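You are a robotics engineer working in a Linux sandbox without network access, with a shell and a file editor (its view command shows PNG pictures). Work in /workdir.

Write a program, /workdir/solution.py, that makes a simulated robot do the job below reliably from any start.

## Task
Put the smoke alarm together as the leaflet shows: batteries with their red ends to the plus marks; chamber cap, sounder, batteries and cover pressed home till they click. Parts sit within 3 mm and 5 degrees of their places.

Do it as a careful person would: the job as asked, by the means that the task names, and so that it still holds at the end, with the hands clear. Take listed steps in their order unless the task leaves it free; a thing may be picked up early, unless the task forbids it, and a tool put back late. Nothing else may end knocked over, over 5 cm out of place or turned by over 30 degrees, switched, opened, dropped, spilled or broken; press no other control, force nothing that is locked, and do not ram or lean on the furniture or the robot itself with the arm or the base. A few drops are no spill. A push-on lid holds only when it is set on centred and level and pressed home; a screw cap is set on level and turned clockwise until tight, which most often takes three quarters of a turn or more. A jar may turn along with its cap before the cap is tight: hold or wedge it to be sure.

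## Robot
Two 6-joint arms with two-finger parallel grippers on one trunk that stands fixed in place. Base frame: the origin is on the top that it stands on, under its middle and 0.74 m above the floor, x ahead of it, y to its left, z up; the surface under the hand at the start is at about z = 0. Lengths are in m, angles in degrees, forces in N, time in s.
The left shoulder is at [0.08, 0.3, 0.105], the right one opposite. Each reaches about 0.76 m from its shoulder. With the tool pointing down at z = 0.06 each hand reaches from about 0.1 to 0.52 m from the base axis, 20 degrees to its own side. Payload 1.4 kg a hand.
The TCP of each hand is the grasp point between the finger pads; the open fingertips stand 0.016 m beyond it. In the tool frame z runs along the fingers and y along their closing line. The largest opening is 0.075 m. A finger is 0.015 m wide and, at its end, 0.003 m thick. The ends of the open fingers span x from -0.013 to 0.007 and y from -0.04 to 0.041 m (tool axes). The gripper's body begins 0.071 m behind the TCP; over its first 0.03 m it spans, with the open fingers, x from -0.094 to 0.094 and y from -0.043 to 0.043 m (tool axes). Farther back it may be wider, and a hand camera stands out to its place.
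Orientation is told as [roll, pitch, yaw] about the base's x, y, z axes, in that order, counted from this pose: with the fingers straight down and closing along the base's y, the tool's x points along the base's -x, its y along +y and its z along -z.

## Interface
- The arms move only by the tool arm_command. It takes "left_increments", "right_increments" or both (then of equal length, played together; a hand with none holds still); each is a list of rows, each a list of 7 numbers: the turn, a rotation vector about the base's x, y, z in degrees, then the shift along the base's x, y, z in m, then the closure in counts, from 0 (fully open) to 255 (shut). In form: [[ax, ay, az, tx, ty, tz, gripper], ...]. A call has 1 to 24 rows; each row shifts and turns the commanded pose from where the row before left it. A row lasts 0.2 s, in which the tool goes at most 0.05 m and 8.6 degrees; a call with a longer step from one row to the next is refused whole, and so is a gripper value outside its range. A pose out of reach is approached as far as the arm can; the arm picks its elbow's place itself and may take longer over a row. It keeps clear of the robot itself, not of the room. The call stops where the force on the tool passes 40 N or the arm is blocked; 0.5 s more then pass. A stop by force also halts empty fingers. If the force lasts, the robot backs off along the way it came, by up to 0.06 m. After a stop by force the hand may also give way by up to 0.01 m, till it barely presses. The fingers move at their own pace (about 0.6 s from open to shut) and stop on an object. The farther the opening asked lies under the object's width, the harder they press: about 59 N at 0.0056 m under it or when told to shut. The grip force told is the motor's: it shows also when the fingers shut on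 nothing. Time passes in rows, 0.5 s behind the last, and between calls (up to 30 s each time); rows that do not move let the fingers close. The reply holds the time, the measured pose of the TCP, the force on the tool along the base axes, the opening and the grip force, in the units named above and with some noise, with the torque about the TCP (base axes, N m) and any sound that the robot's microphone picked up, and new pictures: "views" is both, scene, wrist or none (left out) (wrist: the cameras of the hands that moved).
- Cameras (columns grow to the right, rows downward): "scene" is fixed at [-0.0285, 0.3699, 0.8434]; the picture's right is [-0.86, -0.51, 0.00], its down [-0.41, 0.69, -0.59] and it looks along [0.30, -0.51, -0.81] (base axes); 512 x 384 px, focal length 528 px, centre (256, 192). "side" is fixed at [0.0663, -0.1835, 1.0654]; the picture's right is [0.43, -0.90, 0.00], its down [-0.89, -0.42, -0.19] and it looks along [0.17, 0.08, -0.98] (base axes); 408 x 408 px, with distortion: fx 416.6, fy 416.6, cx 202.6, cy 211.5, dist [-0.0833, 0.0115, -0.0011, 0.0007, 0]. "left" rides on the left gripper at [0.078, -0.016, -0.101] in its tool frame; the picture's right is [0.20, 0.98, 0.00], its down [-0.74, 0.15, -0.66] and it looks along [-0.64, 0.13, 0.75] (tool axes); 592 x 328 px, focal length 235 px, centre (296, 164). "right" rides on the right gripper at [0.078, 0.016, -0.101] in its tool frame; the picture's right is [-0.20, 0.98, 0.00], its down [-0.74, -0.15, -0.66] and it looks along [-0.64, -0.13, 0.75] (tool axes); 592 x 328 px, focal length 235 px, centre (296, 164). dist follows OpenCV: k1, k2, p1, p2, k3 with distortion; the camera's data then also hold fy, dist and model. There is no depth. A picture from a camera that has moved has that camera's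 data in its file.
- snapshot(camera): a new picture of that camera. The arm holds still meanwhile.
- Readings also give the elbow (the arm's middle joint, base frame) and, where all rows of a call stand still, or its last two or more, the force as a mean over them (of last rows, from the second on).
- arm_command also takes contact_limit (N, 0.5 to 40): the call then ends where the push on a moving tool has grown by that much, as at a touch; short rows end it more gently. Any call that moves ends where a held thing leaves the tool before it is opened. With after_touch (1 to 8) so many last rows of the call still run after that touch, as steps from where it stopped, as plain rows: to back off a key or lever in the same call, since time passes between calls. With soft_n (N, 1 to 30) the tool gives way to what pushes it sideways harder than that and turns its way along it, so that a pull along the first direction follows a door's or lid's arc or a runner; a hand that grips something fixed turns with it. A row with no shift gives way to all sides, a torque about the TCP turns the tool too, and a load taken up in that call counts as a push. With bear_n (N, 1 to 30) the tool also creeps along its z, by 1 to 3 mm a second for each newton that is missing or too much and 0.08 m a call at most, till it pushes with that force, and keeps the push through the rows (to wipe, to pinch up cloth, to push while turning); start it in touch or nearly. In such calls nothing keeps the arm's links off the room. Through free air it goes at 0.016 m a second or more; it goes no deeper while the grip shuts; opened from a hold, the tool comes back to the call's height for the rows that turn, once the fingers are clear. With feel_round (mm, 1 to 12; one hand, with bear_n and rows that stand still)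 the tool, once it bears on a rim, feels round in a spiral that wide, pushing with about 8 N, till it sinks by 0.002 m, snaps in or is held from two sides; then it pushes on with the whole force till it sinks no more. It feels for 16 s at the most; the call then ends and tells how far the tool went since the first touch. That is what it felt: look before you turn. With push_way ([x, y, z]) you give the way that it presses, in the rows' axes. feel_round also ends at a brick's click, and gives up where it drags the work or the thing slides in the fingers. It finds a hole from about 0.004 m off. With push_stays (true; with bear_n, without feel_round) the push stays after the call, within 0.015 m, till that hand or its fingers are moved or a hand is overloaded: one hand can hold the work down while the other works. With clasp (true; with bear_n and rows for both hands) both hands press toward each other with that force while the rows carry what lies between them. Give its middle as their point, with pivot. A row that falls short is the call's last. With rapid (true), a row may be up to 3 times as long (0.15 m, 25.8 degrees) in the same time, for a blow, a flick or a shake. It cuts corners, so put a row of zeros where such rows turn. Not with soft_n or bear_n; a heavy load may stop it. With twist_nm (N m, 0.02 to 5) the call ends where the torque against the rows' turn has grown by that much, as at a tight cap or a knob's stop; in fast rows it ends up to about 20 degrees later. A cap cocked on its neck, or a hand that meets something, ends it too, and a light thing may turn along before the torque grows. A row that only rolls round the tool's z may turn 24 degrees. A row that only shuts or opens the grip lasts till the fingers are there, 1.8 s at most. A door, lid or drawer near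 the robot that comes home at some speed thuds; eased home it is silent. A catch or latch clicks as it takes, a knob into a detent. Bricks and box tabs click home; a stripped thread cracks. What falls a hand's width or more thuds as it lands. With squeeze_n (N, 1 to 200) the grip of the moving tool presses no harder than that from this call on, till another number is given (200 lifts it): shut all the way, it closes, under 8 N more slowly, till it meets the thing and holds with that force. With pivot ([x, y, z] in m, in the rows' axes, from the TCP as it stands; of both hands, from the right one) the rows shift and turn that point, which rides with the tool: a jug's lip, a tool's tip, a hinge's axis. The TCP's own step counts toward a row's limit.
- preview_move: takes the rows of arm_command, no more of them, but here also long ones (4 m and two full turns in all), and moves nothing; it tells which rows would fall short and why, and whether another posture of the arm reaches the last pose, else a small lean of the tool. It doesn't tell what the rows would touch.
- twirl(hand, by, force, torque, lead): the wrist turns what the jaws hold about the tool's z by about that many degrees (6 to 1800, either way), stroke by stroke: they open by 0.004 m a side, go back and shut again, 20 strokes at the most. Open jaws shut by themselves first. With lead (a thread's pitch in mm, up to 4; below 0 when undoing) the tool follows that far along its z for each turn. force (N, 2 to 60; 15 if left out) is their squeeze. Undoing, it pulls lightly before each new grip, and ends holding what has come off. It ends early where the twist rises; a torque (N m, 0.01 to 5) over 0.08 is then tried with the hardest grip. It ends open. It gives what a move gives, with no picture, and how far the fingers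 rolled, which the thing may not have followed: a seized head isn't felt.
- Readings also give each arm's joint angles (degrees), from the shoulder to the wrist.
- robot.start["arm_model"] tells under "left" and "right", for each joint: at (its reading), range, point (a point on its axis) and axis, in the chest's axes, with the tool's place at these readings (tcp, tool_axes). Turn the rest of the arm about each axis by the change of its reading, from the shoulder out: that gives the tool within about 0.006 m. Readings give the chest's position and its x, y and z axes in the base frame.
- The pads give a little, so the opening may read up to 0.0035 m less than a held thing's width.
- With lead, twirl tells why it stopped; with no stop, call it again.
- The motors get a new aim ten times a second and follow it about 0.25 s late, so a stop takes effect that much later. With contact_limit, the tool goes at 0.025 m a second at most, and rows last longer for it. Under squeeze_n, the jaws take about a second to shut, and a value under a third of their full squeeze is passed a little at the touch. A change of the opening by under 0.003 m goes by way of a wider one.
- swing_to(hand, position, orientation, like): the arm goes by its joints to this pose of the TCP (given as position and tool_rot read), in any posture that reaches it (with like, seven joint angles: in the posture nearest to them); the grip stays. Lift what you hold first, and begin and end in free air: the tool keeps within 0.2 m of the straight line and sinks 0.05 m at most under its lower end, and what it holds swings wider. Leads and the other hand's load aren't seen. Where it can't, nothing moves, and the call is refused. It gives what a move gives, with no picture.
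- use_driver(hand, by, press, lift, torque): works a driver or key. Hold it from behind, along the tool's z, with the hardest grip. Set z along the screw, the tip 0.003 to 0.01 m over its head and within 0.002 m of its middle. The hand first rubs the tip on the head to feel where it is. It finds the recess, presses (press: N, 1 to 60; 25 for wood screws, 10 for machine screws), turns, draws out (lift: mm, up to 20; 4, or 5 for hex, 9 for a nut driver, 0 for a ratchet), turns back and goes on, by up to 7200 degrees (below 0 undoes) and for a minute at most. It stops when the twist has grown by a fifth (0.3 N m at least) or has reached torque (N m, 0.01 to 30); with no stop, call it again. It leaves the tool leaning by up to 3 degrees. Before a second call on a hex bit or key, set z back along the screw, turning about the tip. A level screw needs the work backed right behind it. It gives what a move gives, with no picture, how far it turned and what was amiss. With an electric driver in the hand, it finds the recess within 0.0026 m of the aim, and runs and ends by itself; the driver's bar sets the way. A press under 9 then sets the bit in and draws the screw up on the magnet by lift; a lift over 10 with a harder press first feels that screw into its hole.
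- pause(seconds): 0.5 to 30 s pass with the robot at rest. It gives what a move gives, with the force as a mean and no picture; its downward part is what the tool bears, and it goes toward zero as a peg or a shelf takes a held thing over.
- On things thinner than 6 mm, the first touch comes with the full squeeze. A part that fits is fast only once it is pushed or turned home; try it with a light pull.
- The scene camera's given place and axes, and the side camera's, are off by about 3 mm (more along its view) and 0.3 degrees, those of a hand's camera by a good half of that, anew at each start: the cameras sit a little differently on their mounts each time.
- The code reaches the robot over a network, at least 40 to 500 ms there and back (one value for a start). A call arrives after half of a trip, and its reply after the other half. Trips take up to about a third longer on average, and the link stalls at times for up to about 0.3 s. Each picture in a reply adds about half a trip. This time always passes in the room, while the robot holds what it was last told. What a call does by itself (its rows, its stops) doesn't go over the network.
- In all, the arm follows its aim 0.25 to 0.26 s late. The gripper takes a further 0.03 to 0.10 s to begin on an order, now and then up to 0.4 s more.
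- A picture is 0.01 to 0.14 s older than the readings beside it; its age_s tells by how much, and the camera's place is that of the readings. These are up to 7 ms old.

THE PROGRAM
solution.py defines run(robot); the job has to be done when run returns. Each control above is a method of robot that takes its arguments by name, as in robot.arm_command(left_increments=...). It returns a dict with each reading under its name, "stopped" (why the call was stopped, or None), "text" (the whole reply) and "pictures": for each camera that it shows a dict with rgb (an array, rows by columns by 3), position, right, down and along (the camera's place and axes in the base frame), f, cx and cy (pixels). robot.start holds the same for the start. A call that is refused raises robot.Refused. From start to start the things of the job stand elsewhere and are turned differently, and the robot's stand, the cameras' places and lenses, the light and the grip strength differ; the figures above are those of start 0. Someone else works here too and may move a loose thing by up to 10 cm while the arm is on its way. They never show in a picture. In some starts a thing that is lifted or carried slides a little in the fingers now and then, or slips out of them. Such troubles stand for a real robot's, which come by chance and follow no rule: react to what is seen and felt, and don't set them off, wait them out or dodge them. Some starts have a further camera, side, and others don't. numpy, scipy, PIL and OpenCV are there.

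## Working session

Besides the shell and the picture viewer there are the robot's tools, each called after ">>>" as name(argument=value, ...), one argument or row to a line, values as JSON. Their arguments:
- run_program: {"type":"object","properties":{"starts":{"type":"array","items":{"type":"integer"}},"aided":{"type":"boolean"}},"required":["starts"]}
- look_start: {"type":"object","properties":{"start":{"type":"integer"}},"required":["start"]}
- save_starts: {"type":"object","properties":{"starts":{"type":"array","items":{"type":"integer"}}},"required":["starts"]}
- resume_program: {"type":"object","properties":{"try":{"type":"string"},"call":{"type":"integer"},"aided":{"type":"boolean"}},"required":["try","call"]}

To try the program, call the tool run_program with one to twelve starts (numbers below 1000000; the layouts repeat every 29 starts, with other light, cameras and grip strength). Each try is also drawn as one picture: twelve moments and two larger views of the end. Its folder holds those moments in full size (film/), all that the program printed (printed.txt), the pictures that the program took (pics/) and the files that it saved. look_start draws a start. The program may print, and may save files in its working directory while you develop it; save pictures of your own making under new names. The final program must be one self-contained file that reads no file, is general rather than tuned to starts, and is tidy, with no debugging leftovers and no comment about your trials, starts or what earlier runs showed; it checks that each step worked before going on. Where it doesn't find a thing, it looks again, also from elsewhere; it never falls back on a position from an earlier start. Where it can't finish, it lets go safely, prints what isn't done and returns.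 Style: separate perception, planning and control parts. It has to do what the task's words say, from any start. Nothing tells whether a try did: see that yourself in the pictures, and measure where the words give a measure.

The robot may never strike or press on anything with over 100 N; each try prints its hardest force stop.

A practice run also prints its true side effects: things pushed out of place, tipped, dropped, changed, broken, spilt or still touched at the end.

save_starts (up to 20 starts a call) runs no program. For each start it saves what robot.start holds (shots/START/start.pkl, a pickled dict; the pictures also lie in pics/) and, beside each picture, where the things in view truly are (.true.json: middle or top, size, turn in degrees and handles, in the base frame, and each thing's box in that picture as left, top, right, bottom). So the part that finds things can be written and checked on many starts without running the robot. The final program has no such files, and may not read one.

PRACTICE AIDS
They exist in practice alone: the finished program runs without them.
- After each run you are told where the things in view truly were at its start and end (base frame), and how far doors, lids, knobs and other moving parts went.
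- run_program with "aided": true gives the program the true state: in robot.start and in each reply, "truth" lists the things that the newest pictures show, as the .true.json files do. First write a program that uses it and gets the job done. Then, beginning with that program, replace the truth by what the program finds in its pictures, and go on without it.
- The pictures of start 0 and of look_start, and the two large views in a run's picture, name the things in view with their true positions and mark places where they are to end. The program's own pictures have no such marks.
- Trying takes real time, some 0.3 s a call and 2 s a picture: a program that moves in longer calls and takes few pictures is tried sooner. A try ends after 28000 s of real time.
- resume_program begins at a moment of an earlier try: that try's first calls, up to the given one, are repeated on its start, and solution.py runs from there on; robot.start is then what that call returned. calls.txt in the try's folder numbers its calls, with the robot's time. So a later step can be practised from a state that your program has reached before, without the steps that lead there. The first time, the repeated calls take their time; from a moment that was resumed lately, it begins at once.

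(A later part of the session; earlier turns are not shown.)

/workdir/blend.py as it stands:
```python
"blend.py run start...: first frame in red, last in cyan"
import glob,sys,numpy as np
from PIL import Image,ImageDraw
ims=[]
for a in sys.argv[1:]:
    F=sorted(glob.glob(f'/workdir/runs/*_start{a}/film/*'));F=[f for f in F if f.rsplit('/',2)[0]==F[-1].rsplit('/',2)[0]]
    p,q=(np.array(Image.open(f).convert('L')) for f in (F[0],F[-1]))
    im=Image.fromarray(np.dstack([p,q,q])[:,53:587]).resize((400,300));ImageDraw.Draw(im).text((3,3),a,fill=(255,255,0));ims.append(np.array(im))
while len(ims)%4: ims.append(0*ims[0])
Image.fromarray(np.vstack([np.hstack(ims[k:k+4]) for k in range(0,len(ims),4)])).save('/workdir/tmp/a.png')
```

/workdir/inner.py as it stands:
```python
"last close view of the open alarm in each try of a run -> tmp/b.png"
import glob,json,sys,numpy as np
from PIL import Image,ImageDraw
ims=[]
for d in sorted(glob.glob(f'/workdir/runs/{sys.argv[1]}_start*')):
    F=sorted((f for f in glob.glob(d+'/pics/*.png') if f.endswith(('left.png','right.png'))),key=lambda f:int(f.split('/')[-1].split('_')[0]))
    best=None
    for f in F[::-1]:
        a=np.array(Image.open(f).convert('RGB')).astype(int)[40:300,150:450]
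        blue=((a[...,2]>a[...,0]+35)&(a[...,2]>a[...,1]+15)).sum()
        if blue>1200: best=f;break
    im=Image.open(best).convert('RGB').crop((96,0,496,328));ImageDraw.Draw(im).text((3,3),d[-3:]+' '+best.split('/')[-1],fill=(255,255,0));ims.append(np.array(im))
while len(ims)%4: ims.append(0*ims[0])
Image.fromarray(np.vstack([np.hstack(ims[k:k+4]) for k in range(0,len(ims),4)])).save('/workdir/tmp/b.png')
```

>>> run_program(
  starts=[503,504,505,506,507,508,509,510,511,512,513,514],
)

```text
start 503: the program ran to its end; ended at 425 s after 292 calls; force stops 0; side effects: none; picture: runs/070_start503/film.png
truly, at the start (base frame, m): circuit board middle [0.218, 0.448, 0.013], turned 26.0 degrees; insect screen middle [0.279, 0.357, 0.005], turned 91.0 degrees; red test plunger middle [0.44, 0.423, 0.022], turned 62.0 degrees; chamber cap middle [0.416, 0.351, 0.006], turned -22.0 degrees; sounder middle [0.435, 0.262, 0.008], turned 80.0 degrees; blue battery middle [0.176, 0.334, 0.007], turned 135.0 degrees; blue battery middle [0.136, 0.03, 0.007], turned -4.0 degrees; alarm cover middle [0.318, -0.146, 0.027], turned 178.0 degrees; leaflet middle [0.577, 0.119, 0.133], turned -93.0 degrees; battery rest middle [0.265, 0.025, 0.006], turned -90.0 degrees; white pizza box lid flap middle [0.21, -0.682, 0.002], turned to 0.0 degrees (shut 90.0, open 0.0)
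truly, at the end (base frame, m): circuit board middle [0.321, 0.209, 0.043], turned -90.0 degrees; insect screen middle [0.321, 0.176, 0.042], turned 1.0 degrees; red test plunger middle [0.32, 0.209, 0.058], turned -44.0 degrees; chamber cap middle [0.321, 0.177, 0.053], turned -67.0 degrees; sounder middle [0.321, 0.241, 0.04], turned 64.0 degrees; blue battery middle [0.364, 0.21, 0.037], turned -89.0 degrees; blue battery middle [0.276, 0.21, 0.037], turned -89.0 degrees; alarm cover middle [0.32, 0.21, 0.049], turned -152.0 degrees; battery rest middle [0.265, 0.025, 0.006], turned -90.0 degrees; white pizza box lid flap middle [0.21, -0.682, 0.002], turned to 0.0 degrees (shut 90.0, open 0.0); leaflet middle [0.577, 0.119, 0.133], turned -93.0 degrees
truly, parts that move: white pizza box lid flap turns from 90 (shut) to 0 (open) degrees: 0 at the start, 0 to 0 on the way, 0 at the end
The smoke alarm is assembled.

start 504: the program ran to its end; ended at 552 s after 362 calls; force stops 0; side effects: none; picture: runs/070_start504/film.png
truly, at the start (base frame, m): circuit board middle [0.135, 0.179, 0.013], turned -10.0 degrees; insect screen middle [0.187, -0.104, 0.005], turned -2.0 degrees; red test plunger middle [0.451, -0.224, 0.022], turned 34.0 degrees; chamber cap middle [0.353, 0.011, 0.006], turned -23.0 degrees; sounder middle [0.366, 0.179, 0.008], turned 72.0 degrees; blue battery middle [0.192, -0.173, 0.007], turned 91.0 degrees; blue battery middle [0.355, -0.452, 0.007], turned -104.0 degrees; alarm cover middle [0.392, -0.624, 0.027], turned 14.0 degrees; battery rest middle [0.265, -0.425, 0.006], turned -90.0 degrees; leaflet middle [0.608, -0.164, 0.133], turned -86.0 degrees
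truly, at the end (base frame, m): circuit board middle [0.321, -0.24, 0.043], turned -90.0 degrees; red test plunger middle [0.32, -0.24, 0.058], turned 60.0 degrees; chamber cap middle [0.321, -0.272, 0.053], turned -23.0 degrees; sounder middle [0.321, -0.208, 0.04], turned 12.0 degrees; blue battery middle [0.364, -0.24, 0.037], turned -90.0 degrees; blue battery middle [0.276, -0.24, 0.037], turned -90.0 degrees; alarm cover middle [0.32, -0.24, 0.049], turned -136.0 degrees; battery rest middle [0.265, -0.425, 0.006], turned -90.0 degrees
The smoke alarm is assembled.

start 505: the program ran to its end; ended at 442 s after 313 calls; force stops 0; side effects: none; picture: runs/070_start505/film.png
truly, at the start (base frame, m): circuit board middle [0.189, 0.034, 0.013], turned -156.0 degrees; insect screen middle [0.046, -0.175, 0.005], turned -90.0 degrees; red test plunger middle [0.101, -0.063, 0.022], turned 109.0 degrees; chamber cap middle [0.329, 0.036, 0.006], turned -162.0 degrees; sounder middle [0.082, 0.09, 0.008], turned 163.0 degrees; blue battery middle [0.242, -0.445, 0.007], turned 151.0 degrees; blue battery middle [0.304, -0.337, 0.007], turned -52.0 degrees; alarm cover middle [0.296, -0.591, 0.027], turned 160.0 degrees; leaflet middle [0.519, -0.107, 0.133], turned -88.0 degrees; battery rest middle [0.165, -0.375, 0.006], turned -90.0 degrees
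truly, at the end (base frame, m): circuit board middle [0.221, -0.191, 0.043], turned -90.0 degrees; insect screen middle [0.221, -0.223, 0.042], turned -105.0 degrees; red test plunger middle [0.22, -0.191, 0.058], turned 114.0 degrees; chamber cap middle [0.221, -0.223, 0.053], turned 168.0 degrees; sounder middle [0.221, -0.159, 0.04], turned 44.0 degrees; blue battery middle [0.176, -0.19, 0.037], turned -91.0 degrees; blue battery middle [0.264, -0.19, 0.037], turned -91.0 degrees; alarm cover middle [0.22, -0.19, 0.049], turned -93.0 degrees; battery rest middle [0.165, -0.375, 0.006], turned -90.0 degrees; leaflet middle [0.519, -0.107, 0.133], turned -88.0 degrees
The smoke alarm is assembled.

start 506: the program ran to its end; ended at 626 s after 363 calls; force stops 0; side effects: none; picture: runs/070_start506/film.png
truly, at the start (base frame, m): circuit board middle [0.229, 0.128, 0.013], turned 81.0 degrees; insect screen middle [0.411, -0.258, 0.005], turned 33.0 degrees; red test plunger middle [0.166, 0.007, 0.022], turned 20.0 degrees; chamber cap middle [0.185, 0.286, 0.006], turned 107.0 degrees; sounder middle [0.306, 0.047, 0.008], turned 103.0 degrees; blue battery middle [0.293, -0.387, 0.007], turned -78.0 degrees; blue battery middle [0.076, -0.126, 0.007], turned 3.0 degrees; alarm cover middle [0.122, -0.503, 0.027], turned 50.0 degrees; battery rest middle [0.215, -0.325, 0.006], turned -90.0 degrees; leaflet middle [0.562, -0.055, 0.133], turned -89.0 degrees
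truly, at the end (base frame, m): circuit board middle [0.271, -0.141, 0.043], turned -90.0 degrees; red test plunger middle [0.27, -0.14, 0.058], turned 20.0 degrees; chamber cap middle [0.271, -0.173, 0.053], turned -44.0 degrees; sounder middle [0.271, -0.109, 0.04], turned 89.0 degrees; blue battery middle [0.226, -0.14, 0.037], turned -90.0 degrees; blue battery middle [0.314, -0.14, 0.037], turned -90.0 degrees; alarm cover middle [0.27, -0.14, 0.049], turned -175.0 degrees; battery rest middle [0.215, -0.325, 0.006], turned -90.0 degrees
The smoke alarm is assembled.

start 507: the program ran to its end; ended at 500 s after 295 calls; force stops 0; side effects: none; picture: runs/070_start507/film.png
truly, at the start (base frame, m): circuit board middle [0.298, -0.008, 0.013], turned -21.0 degrees; insect screen middle [0.125, -0.17, 0.005], turned 54.0 degrees; red test plunger middle [0.184, 0.115, 0.022], turned -47.0 degrees; chamber cap middle [0.408, -0.063, 0.006], turned -72.0 degrees; sounder middle [0.307, -0.084, 0.008], turned -126.0 degrees; blue battery middle [0.144, -0.269, 0.007], turned -21.0 degrees; blue battery middle [0.452, -0.335, 0.007], turned -131.0 degrees; alarm cover middle [0.414, -0.497, 0.027], turned -86.0 degrees; battery rest middle [0.265, -0.425, 0.006], turned -90.0 degrees; leaflet middle [0.622, -0.217, 0.133], turned -93.0 degrees
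truly, at the end (base frame, m): circuit board middle [0.321, -0.241, 0.043], turned -90.0 degrees; red test plunger middle [0.32, -0.24, 0.058], turned 73.0 degrees; chamber cap middle [0.321, -0.273, 0.053], turned -89.0 degrees; sounder middle [0.321, -0.209, 0.04], turned -140.0 degrees; blue battery middle [0.276, -0.24, 0.038], turned -91.0 degrees; blue battery middle [0.364, -0.24, 0.037], turned -90.0 degrees; alarm cover middle [0.32, -0.24, 0.049], turned 35.0 degrees; battery rest middle [0.265, -0.425, 0.006], turned -90.0 degrees
Setback: the insect screen is not where it was.
The smoke alarm is assembled.

start 508: the program ran to its end; ended at 612 s after 408 calls; force stops 0; side effects: none; picture: runs/070_start508/film.png
truly, at the start (base frame, m): circuit board middle [0.365, 0.168, 0.013], turned 13.0 degrees; insect screen middle [0.186, -0.04, 0.005], turned 63.0 degrees; red test plunger middle [0.161, 0.198, 0.022], turned -174.0 degrees; chamber cap middle [0.173, 0.025, 0.006], turned 165.0 degrees; sounder middle [0.438, 0.264, 0.008], turned 59.0 degrees; blue battery middle [0.127, -0.108, 0.007], turned 122.0 degrees; blue battery middle [0.36, -0.296, 0.007], turned 170.0 degrees; alarm cover middle [0.392, -0.472, 0.027], turned 28.0 degrees; battery rest middle [0.265, -0.275, 0.006], turned -90.0 degrees; leaflet middle [0.591, -0.068, 0.133], turned -95.0 degrees
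truly, at the end (base frame, m): circuit board middle [0.321, -0.091, 0.043], turned -90.0 degrees; insect screen middle [0.321, -0.122, 0.042], turned 75.0 degrees; red test plunger middle [0.32, -0.091, 0.058], turned 120.0 degrees; chamber cap middle [0.321, -0.123, 0.053], turned 118.0 degrees; sounder middle [0.321, -0.059, 0.04], turned -139.0 degrees; blue battery middle [0.276, -0.09, 0.037], turned -91.0 degrees; blue battery middle [0.364, -0.09, 0.037], turned -90.0 degrees; alarm cover middle [0.32, -0.09, 0.049], turned 118.0 degrees; battery rest middle [0.265, -0.275, 0.006], turned -90.0 degrees
Setback: the sounder lies otherwise than thought.
The smoke alarm is assembled.

start 509: the program ran to its end; ended at 581 s after 357 calls; force stops 0; side effects: none; picture: runs/070_start509/film.png
truly, at the start (base frame, m): circuit board middle [0.568, 0.076, 0.013], turned 92.0 degrees; insect screen middle [0.18, -0.169, 0.005], turned -58.0 degrees; red test plunger middle [0.264, -0.044, 0.022], turned 19.0 degrees; chamber cap middle [0.333, 0.042, 0.006], turned 63.0 degrees; sounder middle [0.338, 0.185, 0.008], turned -124.0 degrees; blue battery middle [0.193, -0.328, 0.007], turned 91.0 degrees; blue battery middle [0.391, -0.441, 0.007], turned -73.0 degrees; alarm cover middle [0.348, -0.592, 0.027], turned -20.0 degrees; leaflet middle [0.579, -0.287, 0.133], turned -87.0 degrees; battery rest middle [0.265, -0.375, 0.006], turned -90.0 degrees
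truly, at the end (base frame, m): circuit board middle [0.321, -0.191, 0.043], turned -90.0 degrees; insect screen middle [0.321, -0.223, 0.042], turned -44.0 degrees; red test plunger middle [0.32, -0.191, 0.058], turned 49.0 degrees; chamber cap middle [0.321, -0.223, 0.053], turned 32.0 degrees; sounder middle [0.321, -0.159, 0.04], turned 133.0 degrees; blue battery middle [0.364, -0.19, 0.037], turned -90.0 degrees; blue battery middle [0.276, -0.19, 0.037], turned -90.0 degrees; alarm cover middle [0.32, -0.19, 0.049], turned 85.0 degrees; battery rest middle [0.265, -0.375, 0.006], turned -90.0 degrees; leaflet middle [0.579, -0.287, 0.133], turned -87.0 degrees
The smoke alarm is assembled.

start 510: the program ran to its end; ended at 676 s after 395 calls; force stops 0; side effects: none; picture: runs/070_start510/film.png
truly, at the start (base frame, m): circuit board middle [0.239, 0.163, 0.013], turned 124.0 degrees; insect screen middle [0.444, -0.072, 0.005], turned 49.0 degrees; red test plunger middle [0.392, -0.004, 0.022], turned -136.0 degrees; chamber cap middle [0.379, 0.238, 0.006], turned -56.0 degrees; sounder middle [0.308, -0.013, 0.008], turned -71.0 degrees; blue battery middle [0.133, -0.308, 0.007], turned 94.0 degrees; blue battery middle [0.162, -0.134, 0.007], turned 124.0 degrees; alarm cover middle [0.531, -0.474, 0.027], turned -123.0 degrees; battery rest middle [0.265, -0.375, 0.006], turned -90.0 degrees; leaflet middle [0.604, -0.141, 0.133], turned -86.0 degrees
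truly, at the end (base frame, m): circuit board middle [0.321, -0.191, 0.043], turned -90.0 degrees; red test plunger middle [0.32, -0.19, 0.058], turned -106.0 degrees; chamber cap middle [0.321, -0.223, 0.053], turned -176.0 degrees; sounder middle [0.321, -0.159, 0.04], turned -85.0 degrees; blue battery middle [0.276, -0.19, 0.037], turned -90.0 degrees; blue battery middle [0.364, -0.19, 0.037], turned -90.0 degrees; alarm cover middle [0.32, -0.19, 0.049], turned -153.0 degrees; battery rest middle [0.265, -0.375, 0.006], turned -90.0 degrees
Setback: the circuit board is not where it was.
The smoke alarm is assembled.

start 511: the program ran to its end; ended at 702 s after 380 calls; force stops 0; side effects: none; picture: runs/070_start511/film.png
truly, at the start (base frame, m): circuit board middle [0.241, 0.243, 0.013], turned 26.0 degrees; insect screen middle [0.162, -0.148, 0.005], turned 81.0 degrees; red test plunger middle [0.334, 0.175, 0.022], turned 151.0 degrees; chamber cap middle [0.4, 0.097, 0.006], turned 179.0 degrees; sounder middle [0.09, -0.008, 0.008], turned 122.0 degrees; blue battery middle [0.166, -0.035, 0.007], turned -118.0 degrees; blue battery middle [0.135, -0.229, 0.007], turned -145.0 degrees; alarm cover middle [0.271, -0.44, 0.027], turned 14.0 degrees; battery rest middle [0.265, -0.275, 0.006], turned -90.0 degrees; leaflet middle [0.624, -0.071, 0.133], turned -88.0 degrees
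truly, at the end (base frame, m): circuit board middle [0.321, -0.091, 0.043], turned -90.0 degrees; insect screen middle [0.321, -0.123, 0.042], turned 96.0 degrees; red test plunger middle [0.32, -0.091, 0.058], turned 90.0 degrees; chamber cap middle [0.321, -0.123, 0.053], turned 165.0 degrees; sounder middle [0.321, -0.059, 0.04], turned -162.0 degrees; blue battery middle [0.364, -0.09, 0.037], turned -90.0 degrees; alarm cover middle [0.32, -0.09, 0.049], turned 105.0 degrees; battery rest middle [0.265, -0.275, 0.006], turned -90.0 degrees
Setback: the circuit board is not where it was.
The smoke alarm is assembled.

start 512: the program ran to its end; ended at 593 s after 379 calls; force stops 0; side effects: none; picture: runs/070_start512/film.png
truly, at the start (base frame, m): circuit board middle [0.146, 0.194, 0.013], turned -146.0 degrees; insect screen middle [0.45, -0.123, 0.005], turned 99.0 degrees; red test plunger middle [0.178, -0.179, 0.022], turned 37.0 degrees; chamber cap middle [0.45, -0.004, 0.006], turned 114.0 degrees; sounder middle [0.287, 0.046, 0.008], turned -14.0 degrees; blue battery middle [0.45, -0.194, 0.007], turned -27.0 degrees; blue battery middle [0.331, -0.407, 0.007], turned -179.0 degrees; alarm cover middle [0.198, -0.528, 0.027], turned 115.0 degrees; battery rest middle [0.265, -0.325, 0.006], turned -90.0 degrees; leaflet middle [0.595, -0.207, 0.133], turned -88.0 degrees
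truly, at the end (base frame, m): circuit board middle [0.321, -0.14, 0.043], turned -90.0 degrees; insect screen middle [0.321, -0.172, 0.042], turned 24.0 degrees; red test plunger middle [0.32, -0.14, 0.058], turned 64.0 degrees; chamber cap middle [0.321, -0.172, 0.053], turned -6.0 degrees; sounder middle [0.321, -0.108, 0.04], turned -28.0 degrees; blue battery middle [0.364, -0.14, 0.037], turned -90.0 degrees; blue battery middle [0.276, -0.14, 0.037], turned -91.0 degrees; alarm cover middle [0.32, -0.14, 0.049], turned -124.0 degrees; battery rest middle [0.265, -0.325, 0.006], turned -90.0 degrees; leaflet middle [0.595, -0.207, 0.133], turned -88.0 degrees
Setback: there is no room for the hand at the battery.
The smoke alarm is assembled.

start 513: the program ran to its end; ended at 622 s after 335 calls; force stops 0; side effects: none; picture: runs/070_start513/film.png
truly, at the start (base frame, m): circuit board middle [0.184, 0.497, 0.013], turned -13.0 degrees; insect screen middle [0.38, 0.492, 0.005], turned 24.0 degrees; red test plunger middle [0.263, 0.356, 0.022], turned -156.0 degrees; chamber cap middle [0.176, 0.22, 0.006], turned 33.0 degrees; sounder middle [0.286, 0.545, 0.008], turned -167.0 degrees; blue battery middle [0.372, -0.036, 0.011], turned -115.0 degrees; blue battery middle [0.149, 0.024, 0.007], turned 140.0 degrees; alarm cover middle [0.224, -0.164, 0.027], turned 102.0 degrees; leaflet middle [0.551, 0.267, 0.133], turned -87.0 degrees; battery rest middle [0.371, 0.019, 0.006], turned -114.0 degrees
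truly, at the end (base frame, m): insect screen middle [0.32, 0.177, 0.042], turned -82.0 degrees; red test plunger middle [0.32, 0.21, 0.058], turned 100.0 degrees; chamber cap middle [0.32, 0.178, 0.053], turned 19.0 degrees; sounder middle [0.319, 0.242, 0.04], turned 178.0 degrees; blue battery middle [0.364, 0.21, 0.037], turned -89.0 degrees; blue battery middle [0.276, 0.21, 0.037], turned -89.0 degrees; alarm cover middle [0.32, 0.21, 0.049], turned 132.0 degrees; leaflet middle [0.551, 0.267, 0.133], turned -87.0 degrees; white pizza box lid flap middle [0.21, -0.682, 0.002], turned to 0.0 degrees (shut 90.0, open 0.0); battery rest middle [0.37, 0.021, 0.006], turned -116.0 degrees
truly, parts that move: white pizza box lid flap turns from 90 (shut) to 0 (open) degrees: 0 at the start, 0 to 0 on the way, 0 at the end
Setback: there is no room for the hand at the battery.
The smoke alarm is assembled.

start 514: the program ran to its end; ended at 627 s after 391 calls; force stops 0; side effects: none; picture: runs/070_start514/film.png
truly, at the start (base frame, m): circuit board middle [0.146, 0.169, 0.013], turned 123.0 degrees; insect screen middle [0.322, 0.193, 0.005], turned -92.0 degrees; red test plunger middle [0.443, -0.143, 0.022], turned -121.0 degrees; chamber cap middle [0.438, 0.217, 0.006], turned 59.0 degrees; sounder middle [0.328, 0.095, 0.008], turned -26.0 degrees; blue battery middle [0.106, -0.046, 0.007], turned -110.0 degrees; blue battery middle [0.209, -0.385, 0.007], turned -41.0 degrees; alarm cover middle [0.443, -0.474, 0.027], turned 36.0 degrees; battery rest middle [0.265, -0.275, 0.006], turned -90.0 degrees; leaflet middle [0.608, -0.108, 0.133], turned -85.0 degrees
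truly, at the end (base frame, m): circuit board middle [0.321, -0.091, 0.043], turned -90.0 degrees; insect screen middle [0.321, -0.123, 0.042], turned 72.0 degrees; red test plunger middle [0.32, -0.091, 0.058], turned -107.0 degrees; chamber cap middle [0.321, -0.123, 0.053], turned -31.0 degrees; sounder middle [0.321, -0.059, 0.04], turned -146.0 degrees; blue battery middle [0.364, -0.09, 0.037], turned -91.0 degrees; blue battery middle [0.276, -0.09, 0.037], turned -91.0 degrees; alarm cover middle [0.32, -0.09, 0.049], turned 36.0 degrees; battery rest middle [0.265, -0.275, 0.006], turned -90.0 degrees
The smoke alarm is assembled.
```

```bash
cd /workdir && python3 inner.py 070 && python3 blend.py 503 504 505 506 507 508 509 510 511 512 513 514 && cp -r src src_ctx13_v8 && rm -f tmp/holds.pkl; df -h /workdir | tail -1
```

```text
/dev/vda        252G  4.4G   77G   6% /
```

View /workdir/tmp/b.png

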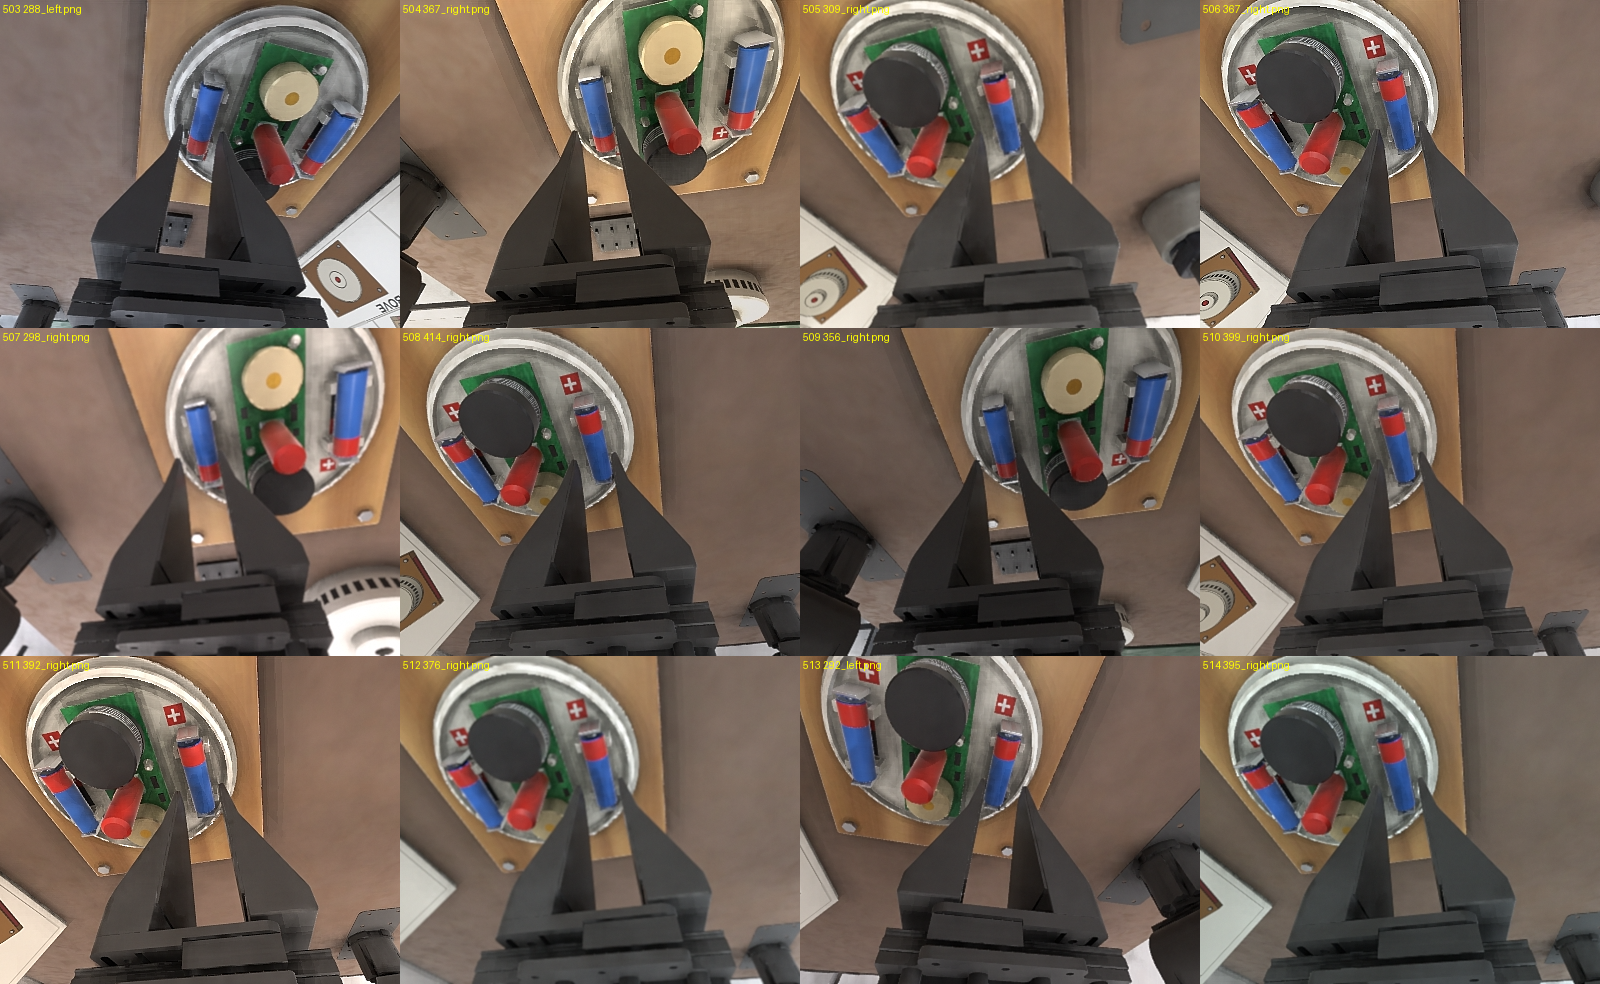

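View /workdir/tmp/a.png

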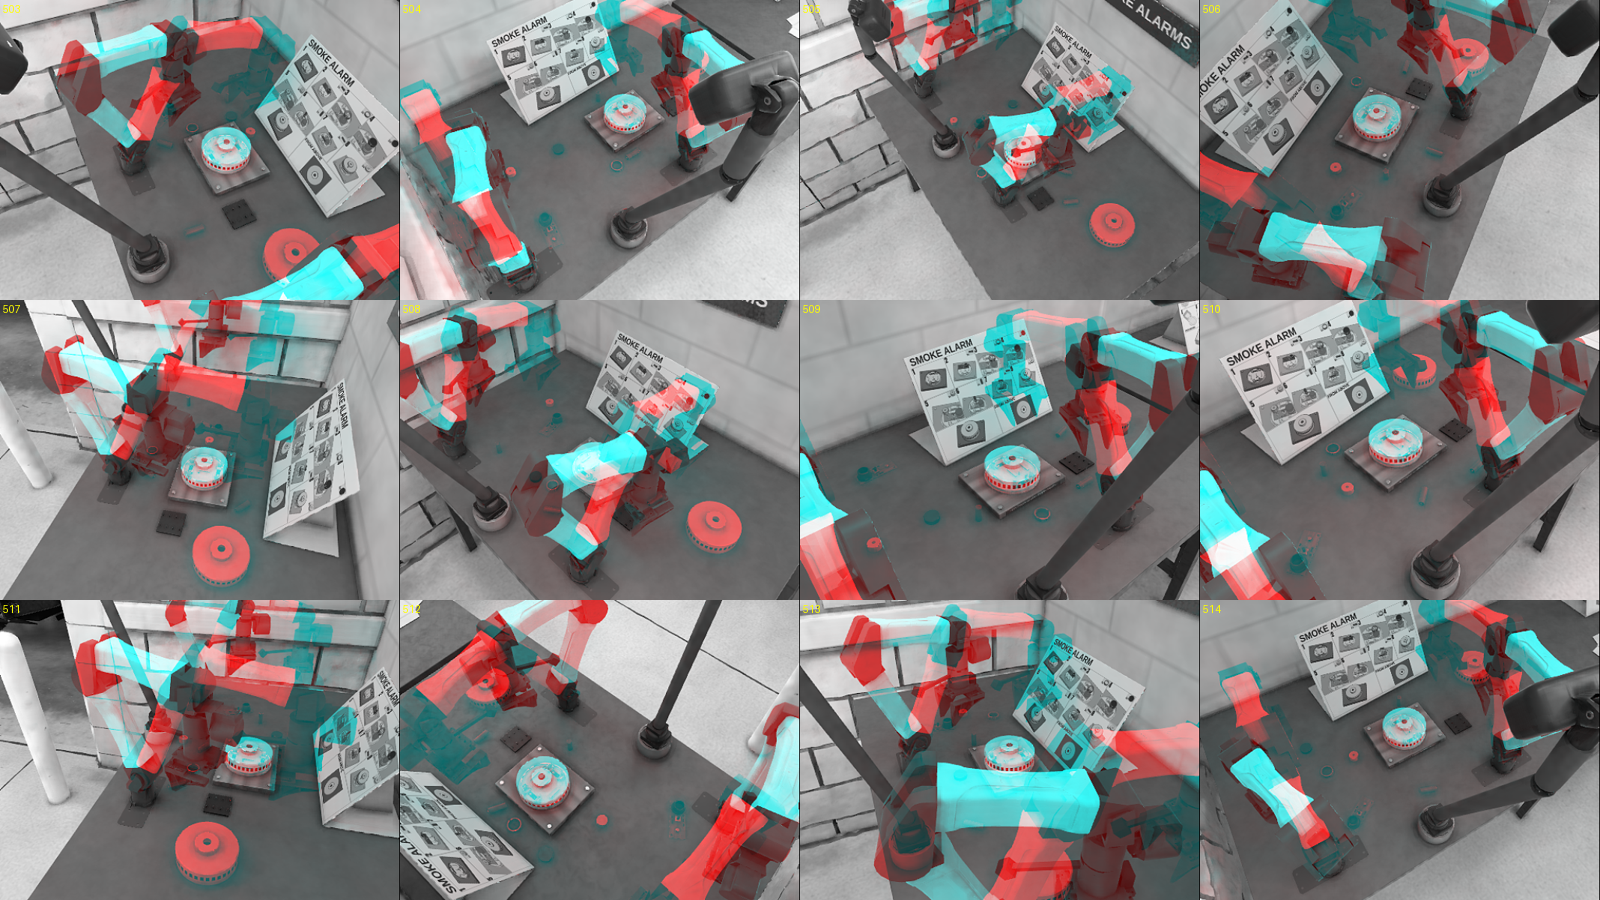

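>>> run_program(
  starts=[515,516,517,518,519,520,521,522,523,524,525,526],
)

```text
start 515: the program ran to its end; ended at 442 s after 301 calls; force stops 0; side effects: none; picture: runs/071_start515/film.png
truly, at the start (base frame, m): circuit board middle [0.372, 0.02, 0.013], turned -47.0 degrees; insect screen middle [0.123, -0.125, 0.005], turned -135.0 degrees; red test plunger middle [0.468, -0.251, 0.022], turned 135.0 degrees; chamber cap middle [0.435, -0.095, 0.006], turned 68.0 degrees; sounder middle [0.363, 0.171, 0.008], turned 173.0 degrees; blue battery middle [0.213, -0.026, 0.007], turned -165.0 degrees; blue battery middle [0.19, -0.418, 0.007], turned -105.0 degrees; alarm cover middle [0.348, -0.537, 0.027], turned 20.0 degrees; battery rest middle [0.265, -0.375, 0.006], turned -90.0 degrees; leaflet middle [0.621, -0.069, 0.133], turned -89.0 degrees
truly, at the end (base frame, m): red test plunger middle [0.32, -0.19, 0.058], turned 150.0 degrees; chamber cap middle [0.321, -0.222, 0.053], turned 53.0 degrees; sounder middle [0.321, -0.158, 0.04], turned -68.0 degrees; blue battery middle [0.364, -0.19, 0.037], turned -91.0 degrees; blue battery middle [0.276, -0.19, 0.037], turned -90.0 degrees; alarm cover middle [0.32, -0.19, 0.049], turned 124.0 degrees; battery rest middle [0.265, -0.375, 0.006], turned -90.0 degrees
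The smoke alarm is assembled.

start 516: the program ran to its end; ended at 464 s after 293 calls; force stops 0; side effects: none; picture: runs/071_start516/film.png
truly, at the start (base frame, m): circuit board middle [0.064, -0.152, 0.013], turned -73.0 degrees; insect screen middle [0.464, 0.055, 0.005], turned 71.0 degrees; red test plunger middle [0.1, 0.056, 0.022], turned 21.0 degrees; chamber cap middle [0.314, -0.085, 0.006], turned 51.0 degrees; sounder middle [0.301, 0.055, 0.008], turned -112.0 degrees; blue battery middle [0.182, -0.091, 0.007], turned -170.0 degrees; blue battery middle [0.141, -0.52, 0.007], turned -115.0 degrees; alarm cover middle [0.298, -0.62, 0.027], turned -118.0 degrees; leaflet middle [0.585, -0.225, 0.133], turned -82.0 degrees; battery rest middle [0.265, -0.425, 0.006], turned -90.0 degrees
truly, at the end (base frame, m): insect screen middle [0.321, -0.273, 0.042], turned -33.0 degrees; red test plunger middle [0.32, -0.241, 0.058], turned 0.0 degrees; alarm cover middle [0.32, -0.24, 0.049], turned -13.0 degrees; battery rest middle [0.265, -0.425, 0.006], turned -90.0 degrees; leaflet middle [0.585, -0.225, 0.133], turned -82.0 degrees
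The smoke alarm is assembled.

start 517: the program ran to its end; ended at 703 s after 372 calls; force stops 0; side effects: none; picture: runs/071_start517/film.png
truly, at the start (base frame, m): circuit board middle [0.227, 0.155, 0.013], turned -34.0 degrees; insect screen middle [0.398, 0.091, 0.005], turned 43.0 degrees; red test plunger middle [0.331, 0.16, 0.022], turned 16.0 degrees; chamber cap middle [0.418, 0.275, 0.006], turned -41.0 degrees; sounder middle [0.444, -0.017, 0.008], turned -58.0 degrees; blue battery middle [0.405, -0.239, 0.007], turned -23.0 degrees; blue battery middle [0.438, -0.163, 0.007], turned 38.0 degrees; alarm cover middle [0.19, -0.514, 0.027], turned -9.0 degrees; battery rest middle [0.265, -0.275, 0.006], turned -90.0 degrees; leaflet middle [0.598, -0.074, 0.133], turned -84.0 degrees
truly, at the end (base frame, m): circuit board middle [0.321, -0.091, 0.043], turned -90.0 degrees; insect screen middle [0.321, -0.123, 0.042], turned 162.0 degrees; red test plunger middle [0.32, -0.091, 0.058], turned 164.0 degrees; chamber cap middle [0.321, -0.123, 0.053], turned -164.0 degrees; sounder middle [0.321, -0.059, 0.04], turned 61.0 degrees; blue battery middle [0.364, -0.09, 0.038], turned -90.0 degrees; blue battery middle [0.276, -0.09, 0.037], turned -91.0 degrees; alarm cover middle [0.32, -0.09, 0.049], turned 112.0 degrees; battery rest middle [0.265, -0.275, 0.006], turned -90.0 degrees
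The smoke alarm is assembled.

start 518: the program ran to its end; ended at 591 s after 346 calls; force stops 0; side effects: none; picture: runs/071_start518/film.png
truly, at the start (base frame, m): circuit board middle [0.181, 0.184, 0.013], turned -10.0 degrees; insect screen middle [0.09, -0.034, 0.005], turned -92.0 degrees; red test plunger middle [0.105, -0.111, 0.022], turned 139.0 degrees; chamber cap middle [0.153, -0.17, 0.006], turned 112.0 degrees; sounder middle [0.305, -0.008, 0.008], turned -19.0 degrees; blue battery middle [0.356, -0.494, 0.007], turned 14.0 degrees; blue battery middle [0.421, -0.475, 0.007], turned -60.0 degrees; alarm cover middle [0.266, -0.632, 0.027], turned -90.0 degrees; battery rest middle [0.265, -0.425, 0.006], turned -90.0 degrees; leaflet middle [0.623, -0.183, 0.133], turned -88.0 degrees
truly, at the end (base frame, m): circuit board middle [0.321, -0.241, 0.043], turned -90.0 degrees; insect screen middle [0.321, -0.273, 0.042], turned -106.0 degrees; red test plunger middle [0.32, -0.24, 0.058], turned 140.0 degrees; chamber cap middle [0.321, -0.273, 0.053], turned 97.0 degrees; sounder middle [0.321, -0.209, 0.04], turned -34.0 degrees; blue battery middle [0.276, -0.24, 0.037], turned -90.0 degrees; blue battery middle [0.364, -0.24, 0.037], turned -90.0 degrees; alarm cover middle [0.32, -0.24, 0.049], turned 31.0 degrees; battery rest middle [0.265, -0.425, 0.006], turned -90.0 degrees
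Setback: there is no room for the hand at the circuit board.
Setback: there is no room for the hand at the insect screen.
The smoke alarm is assembled.

start 519: the program ran to its end; ended at 507 s after 342 calls; force stops 0; side effects: none; picture: runs/071_start519/film.png
truly, at the start (base frame, m): circuit board middle [0.189, 0.417, 0.013], turned 86.0 degrees; insect screen middle [0.317, 0.401, 0.005], turned 105.0 degrees; red test plunger middle [0.409, 0.572, 0.022], turned -89.0 degrees; chamber cap middle [0.192, 0.587, 0.006], turned -168.0 degrees; sounder middle [0.251, 0.463, 0.008], turned -40.0 degrees; blue battery middle [0.371, -0.231, 0.007], turned -173.0 degrees; blue battery middle [0.068, 0.084, 0.007], turned -36.0 degrees; alarm cover middle [0.427, -0.065, 0.027], turned -4.0 degrees; battery rest middle [0.265, 0.025, 0.006], turned -90.0 degrees; white pizza box lid flap middle [0.21, -0.682, 0.002], turned to 0.0 degrees (shut 90.0, open 0.0)
truly, at the end (base frame, m): circuit board middle [0.321, 0.21, 0.043], turned -90.0 degrees; insect screen middle [0.322, 0.177, 0.042], turned 31.0 degrees; red test plunger middle [0.32, 0.21, 0.058], turned 60.0 degrees; sounder middle [0.321, 0.242, 0.04], turned -56.0 degrees; blue battery middle [0.276, 0.21, 0.037], turned -90.0 degrees; blue battery middle [0.364, 0.21, 0.037], turned -89.0 degrees; alarm cover middle [0.32, 0.21, 0.049], turned -19.0 degrees; battery rest middle [0.265, 0.025, 0.006], turned -90.0 degrees; white pizza box lid flap middle [0.21, -0.682, 0.002], turned to 0.0 degrees (shut 90.0, open 0.0)
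truly, parts that move: white pizza box lid flap turns from 90 (shut) to 0 (open) degrees: 0 at the start, 0 to 0 on the way, 0 at the end
The smoke alarm is assembled.

start 520: the program ran to its end; ended at 559 s after 377 calls; force stops 0; side effects: none; picture: runs/071_start520/film.png
truly, at the start (base frame, m): circuit board middle [0.131, 0.013, 0.013], turned 37.0 degrees; insect screen middle [0.124, 0.155, 0.005], turned 37.0 degrees; red test plunger middle [0.483, -0.114, 0.022], turned 115.0 degrees; chamber cap middle [0.393, 0.068, 0.006], turned -75.0 degrees; sounder middle [0.344, 0.005, 0.008], turned 21.0 degrees; blue battery middle [0.453, -0.271, 0.007], turned 96.0 degrees; blue battery middle [0.161, -0.226, 0.007], turned 51.0 degrees; alarm cover middle [0.417, -0.421, 0.027], turned -91.0 degrees; battery rest middle [0.265, -0.375, 0.006], turned -90.0 degrees; leaflet middle [0.621, -0.228, 0.133], turned -93.0 degrees
truly, at the end (base frame, m): circuit board middle [0.321, -0.191, 0.043], turned -90.0 degrees; insect screen middle [0.32, -0.223, 0.042], turned -22.0 degrees; red test plunger middle [0.32, -0.19, 0.058], turned 99.0 degrees; chamber cap middle [0.321, -0.223, 0.053], turned -146.0 degrees; sounder middle [0.321, -0.159, 0.04], turned 7.0 degrees; blue battery middle [0.364, -0.19, 0.037], turned -90.0 degrees; blue battery middle [0.276, -0.19, 0.037], turned -90.0 degrees; alarm cover middle [0.32, -0.19, 0.049], turned -16.0 degrees; battery rest middle [0.265, -0.375, 0.006], turned -90.0 degrees; leaflet middle [0.621, -0.228, 0.133], turned -93.0 degrees
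Setback: there is no free way for the right arm.
Setback: the chamber cap is not where it was.
The smoke alarm is assembled.

start 521: the program ran to its end; ended at 572 s after 374 calls; force stops 0; side effects: none; picture: runs/071_start521/film.png
truly, at the start (base frame, m): circuit board middle [0.196, -0.042, 0.013], turned 16.0 degrees; insect screen middle [0.138, -0.236, 0.005], turned -102.0 degrees; red test plunger middle [0.362, -0.018, 0.022], turned 175.0 degrees; chamber cap middle [0.255, 0.137, 0.006], turned 111.0 degrees; sounder middle [0.435, 0.211, 0.008], turned -53.0 degrees; blue battery middle [0.145, -0.387, 0.007], turned -102.0 degrees; blue battery middle [0.448, -0.386, 0.007], turned -101.0 degrees; alarm cover middle [0.243, -0.559, 0.027], turned 81.0 degrees; leaflet middle [0.588, -0.266, 0.133], turned -91.0 degrees; battery rest middle [0.265, -0.375, 0.006], turned -90.0 degrees
truly, at the end (base frame, m): circuit board middle [0.32, -0.191, 0.043], turned -90.0 degrees; red test plunger middle [0.32, -0.191, 0.058], turned -155.0 degrees; sounder middle [0.32, -0.159, 0.04], turned -128.0 degrees; blue battery middle [0.276, -0.19, 0.037], turned -90.0 degrees; alarm cover middle [0.32, -0.19, 0.049], turned -158.0 degrees; battery rest middle [0.265, -0.375, 0.006], turned -90.0 degrees; leaflet middle [0.588, -0.266, 0.133], turned -91.0 degrees
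Setback: the sounder is not where it was.
The smoke alarm is assembled.

start 522: the program ran to its end; ended at 527 s after 338 calls; force stops 0; side effects: none; picture: runs/071_start522/film.png
truly, at the start (base frame, m): circuit board middle [0.252, -0.23, 0.013], turned 44.0 degrees; insect screen middle [0.095, -0.014, 0.005], turned 168.0 degrees; red test plunger middle [0.225, 0.164, 0.022], turned -65.0 degrees; chamber cap middle [0.202, 0.113, 0.006], turned 44.0 degrees; sounder middle [0.397, 0.027, 0.008], turned -58.0 degrees; blue battery middle [0.286, -0.334, 0.007], turned 104.0 degrees; blue battery middle [0.531, -0.083, 0.007], turned 51.0 degrees; alarm cover middle [0.594, -0.237, 0.027], turned 132.0 degrees; battery rest middle [0.382, -0.219, 0.006], turned -45.0 degrees; leaflet middle [0.529, 0.136, 0.133], turned -46.0 degrees
truly, at the end (base frame, m): circuit board middle [0.291, -0.049, 0.043], turned -45.0 degrees; insect screen middle [0.315, -0.072, 0.042], turned -163.0 degrees; red test plunger middle [0.291, -0.05, 0.058], turned -64.0 degrees; chamber cap middle [0.313, -0.072, 0.053], turned 119.0 degrees; sounder middle [0.268, -0.027, 0.04], turned 47.0 degrees; blue battery middle [0.259, -0.081, 0.037], turned -46.0 degrees; blue battery middle [0.321, -0.018, 0.038], turned -45.0 degrees; alarm cover middle [0.29, -0.049, 0.049], turned -123.0 degrees; battery rest middle [0.382, -0.219, 0.006], turned -45.0 degrees; leaflet middle [0.529, 0.136, 0.133], turned -46.0 degrees
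The smoke alarm is assembled.

start 523: the program ran to its end; ended at 638 s after 381 calls; force stops 0; side effects: none; picture: runs/071_start523/film.png
truly, at the start (base frame, m): circuit board middle [0.107, 0.13, 0.013], turned -162.0 degrees; insect screen middle [0.387, 0.087, 0.005], turned 6.0 degrees; red test plunger middle [0.335, 0.31, 0.022], turned -160.0 degrees; chamber cap middle [0.291, 0.112, 0.006], turned -147.0 degrees; sounder middle [0.081, -0.018, 0.008], turned 119.0 degrees; blue battery middle [0.438, -0.081, 0.007], turned -172.0 degrees; blue battery middle [0.135, -0.186, 0.007], turned 51.0 degrees; alarm cover middle [0.494, -0.33, 0.027], turned -163.0 degrees; battery rest middle [0.265, -0.275, 0.006], turned -90.0 degrees; leaflet middle [0.617, -0.011, 0.133], turned -90.0 degrees
truly, at the end (base frame, m): circuit board middle [0.321, -0.091, 0.043], turned -90.0 degrees; insect screen middle [0.321, -0.122, 0.042], turned -102.0 degrees; red test plunger middle [0.32, -0.091, 0.058], turned 142.0 degrees; chamber cap middle [0.321, -0.123, 0.053], turned -87.0 degrees; sounder middle [0.321, -0.059, 0.04], turned -166.0 degrees; blue battery middle [0.364, -0.09, 0.037], turned -90.0 degrees; blue battery middle [0.276, -0.09, 0.037], turned -90.0 degrees; alarm cover middle [0.32, -0.09, 0.049], turned 168.0 degrees; battery rest middle [0.265, -0.275, 0.006], turned -90.0 degrees
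The smoke alarm is assembled.

start 524: the program ran to its end; ended at 625 s after 399 calls; force stops 0; side effects: none; picture: runs/071_start524/film.png
truly, at the start (base frame, m): circuit board middle [0.188, 0.152, 0.013], turned -26.0 degrees; insect screen middle [0.375, 0.058, 0.005], turned -43.0 degrees; red test plunger middle [0.276, 0.25, 0.022], turned -104.0 degrees; chamber cap middle [0.374, 0.156, 0.006], turned 153.0 degrees; sounder middle [0.121, 0.054, 0.008], turned -96.0 degrees; blue battery middle [0.35, -0.262, 0.007], turned 56.0 degrees; blue battery middle [0.126, -0.054, 0.007], turned 177.0 degrees; alarm cover middle [0.362, -0.42, 0.027], turned 162.0 degrees; battery rest middle [0.265, -0.275, 0.006], turned -90.0 degrees; leaflet middle [0.56, -0.079, 0.133], turned -92.0 degrees
truly, at the end (base frame, m): circuit board middle [0.321, -0.091, 0.043], turned -90.0 degrees; insect screen middle [0.321, -0.123, 0.042], turned -104.0 degrees; red test plunger middle [0.32, -0.091, 0.058], turned -166.0 degrees; chamber cap middle [0.321, -0.123, 0.053], turned -130.0 degrees; sounder middle [0.321, -0.059, 0.04], turned -142.0 degrees; blue battery middle [0.276, -0.09, 0.037], turned -91.0 degrees; alarm cover middle [0.32, -0.09, 0.049], turned -122.0 degrees; battery rest middle [0.265, -0.275, 0.006], turned -90.0 degrees
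Setback: the chamber cap lies otherwise than thought.
The smoke alarm is assembled.

start 525: the program ran to its end; ended at 521 s after 340 calls; force stops 0; side effects: none; picture: runs/071_start525/film.png
truly, at the start (base frame, m): circuit board middle [0.294, 0.001, 0.013], turned -66.0 degrees; insect screen middle [0.184, -0.26, 0.005], turned -83.0 degrees; red test plunger middle [0.177, 0.164, 0.022], turned -141.0 degrees; chamber cap middle [0.44, 0.053, 0.006], turned -121.0 degrees; sounder middle [0.452, -0.339, 0.008], turned 1.0 degrees; blue battery middle [0.428, -0.398, 0.007], turned 68.0 degrees; blue battery middle [0.332, -0.425, 0.011], turned 127.0 degrees; alarm cover middle [0.427, -0.658, 0.027], turned -21.0 degrees; battery rest middle [0.317, -0.478, 0.006], turned -78.0 degrees; leaflet middle [0.603, -0.144, 0.133], turned -87.0 degrees
truly, at the end (base frame, m): circuit board middle [0.321, -0.241, 0.043], turned -90.0 degrees; red test plunger middle [0.32, -0.241, 0.058], turned -6.0 degrees; chamber cap middle [0.321, -0.273, 0.053], turned 89.0 degrees; sounder middle [0.321, -0.209, 0.04], turned 106.0 degrees; blue battery middle [0.364, -0.24, 0.037], turned -90.0 degrees; blue battery middle [0.276, -0.24, 0.037], turned -90.0 degrees; alarm cover middle [0.32, -0.24, 0.049], turned -36.0 degrees; battery rest middle [0.317, -0.478, 0.006], turned -78.0 degrees
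The smoke alarm is assembled.

start 526: the program ran to its end; ended at 455 s after 313 calls; force stops 0; side effects: none; picture: runs/071_start526/film.png
truly, at the start (base frame, m): circuit board middle [0.48, 0.015, 0.013], turned 166.0 degrees; insect screen middle [0.144, -0.084, 0.005], turned -27.0 degrees; red test plunger middle [0.457, -0.073, 0.022], turned 55.0 degrees; chamber cap middle [0.343, 0.083, 0.006], turned -125.0 degrees; sounder middle [0.328, 0.151, 0.008], turned -165.0 degrees; blue battery middle [0.282, -0.044, 0.007], turned 102.0 degrees; blue battery middle [0.126, -0.156, 0.007], turned 21.0 degrees; alarm cover middle [0.379, -0.525, 0.027], turned -91.0 degrees; battery rest middle [0.265, -0.375, 0.006], turned -90.0 degrees; leaflet middle [0.618, -0.268, 0.133], turned -90.0 degrees
truly, at the end (base frame, m): circuit board middle [0.321, -0.191, 0.043], turned -90.0 degrees; insect screen middle [0.322, -0.222, 0.042], turned -29.0 degrees; red test plunger middle [0.32, -0.191, 0.058], turned 96.0 degrees; chamber cap middle [0.321, -0.223, 0.053], turned 85.0 degrees; sounder middle [0.321, -0.159, 0.04], turned 149.0 degrees; blue battery middle [0.364, -0.19, 0.037], turned -90.0 degrees; blue battery middle [0.276, -0.19, 0.037], turned -90.0 degrees; alarm cover middle [0.32, -0.19, 0.049], turned 88.0 degrees; battery rest middle [0.265, -0.375, 0.006], turned -90.0 degrees; leaflet middle [0.618, -0.268, 0.133], turned -90.0 degrees
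The smoke alarm is assembled.
```

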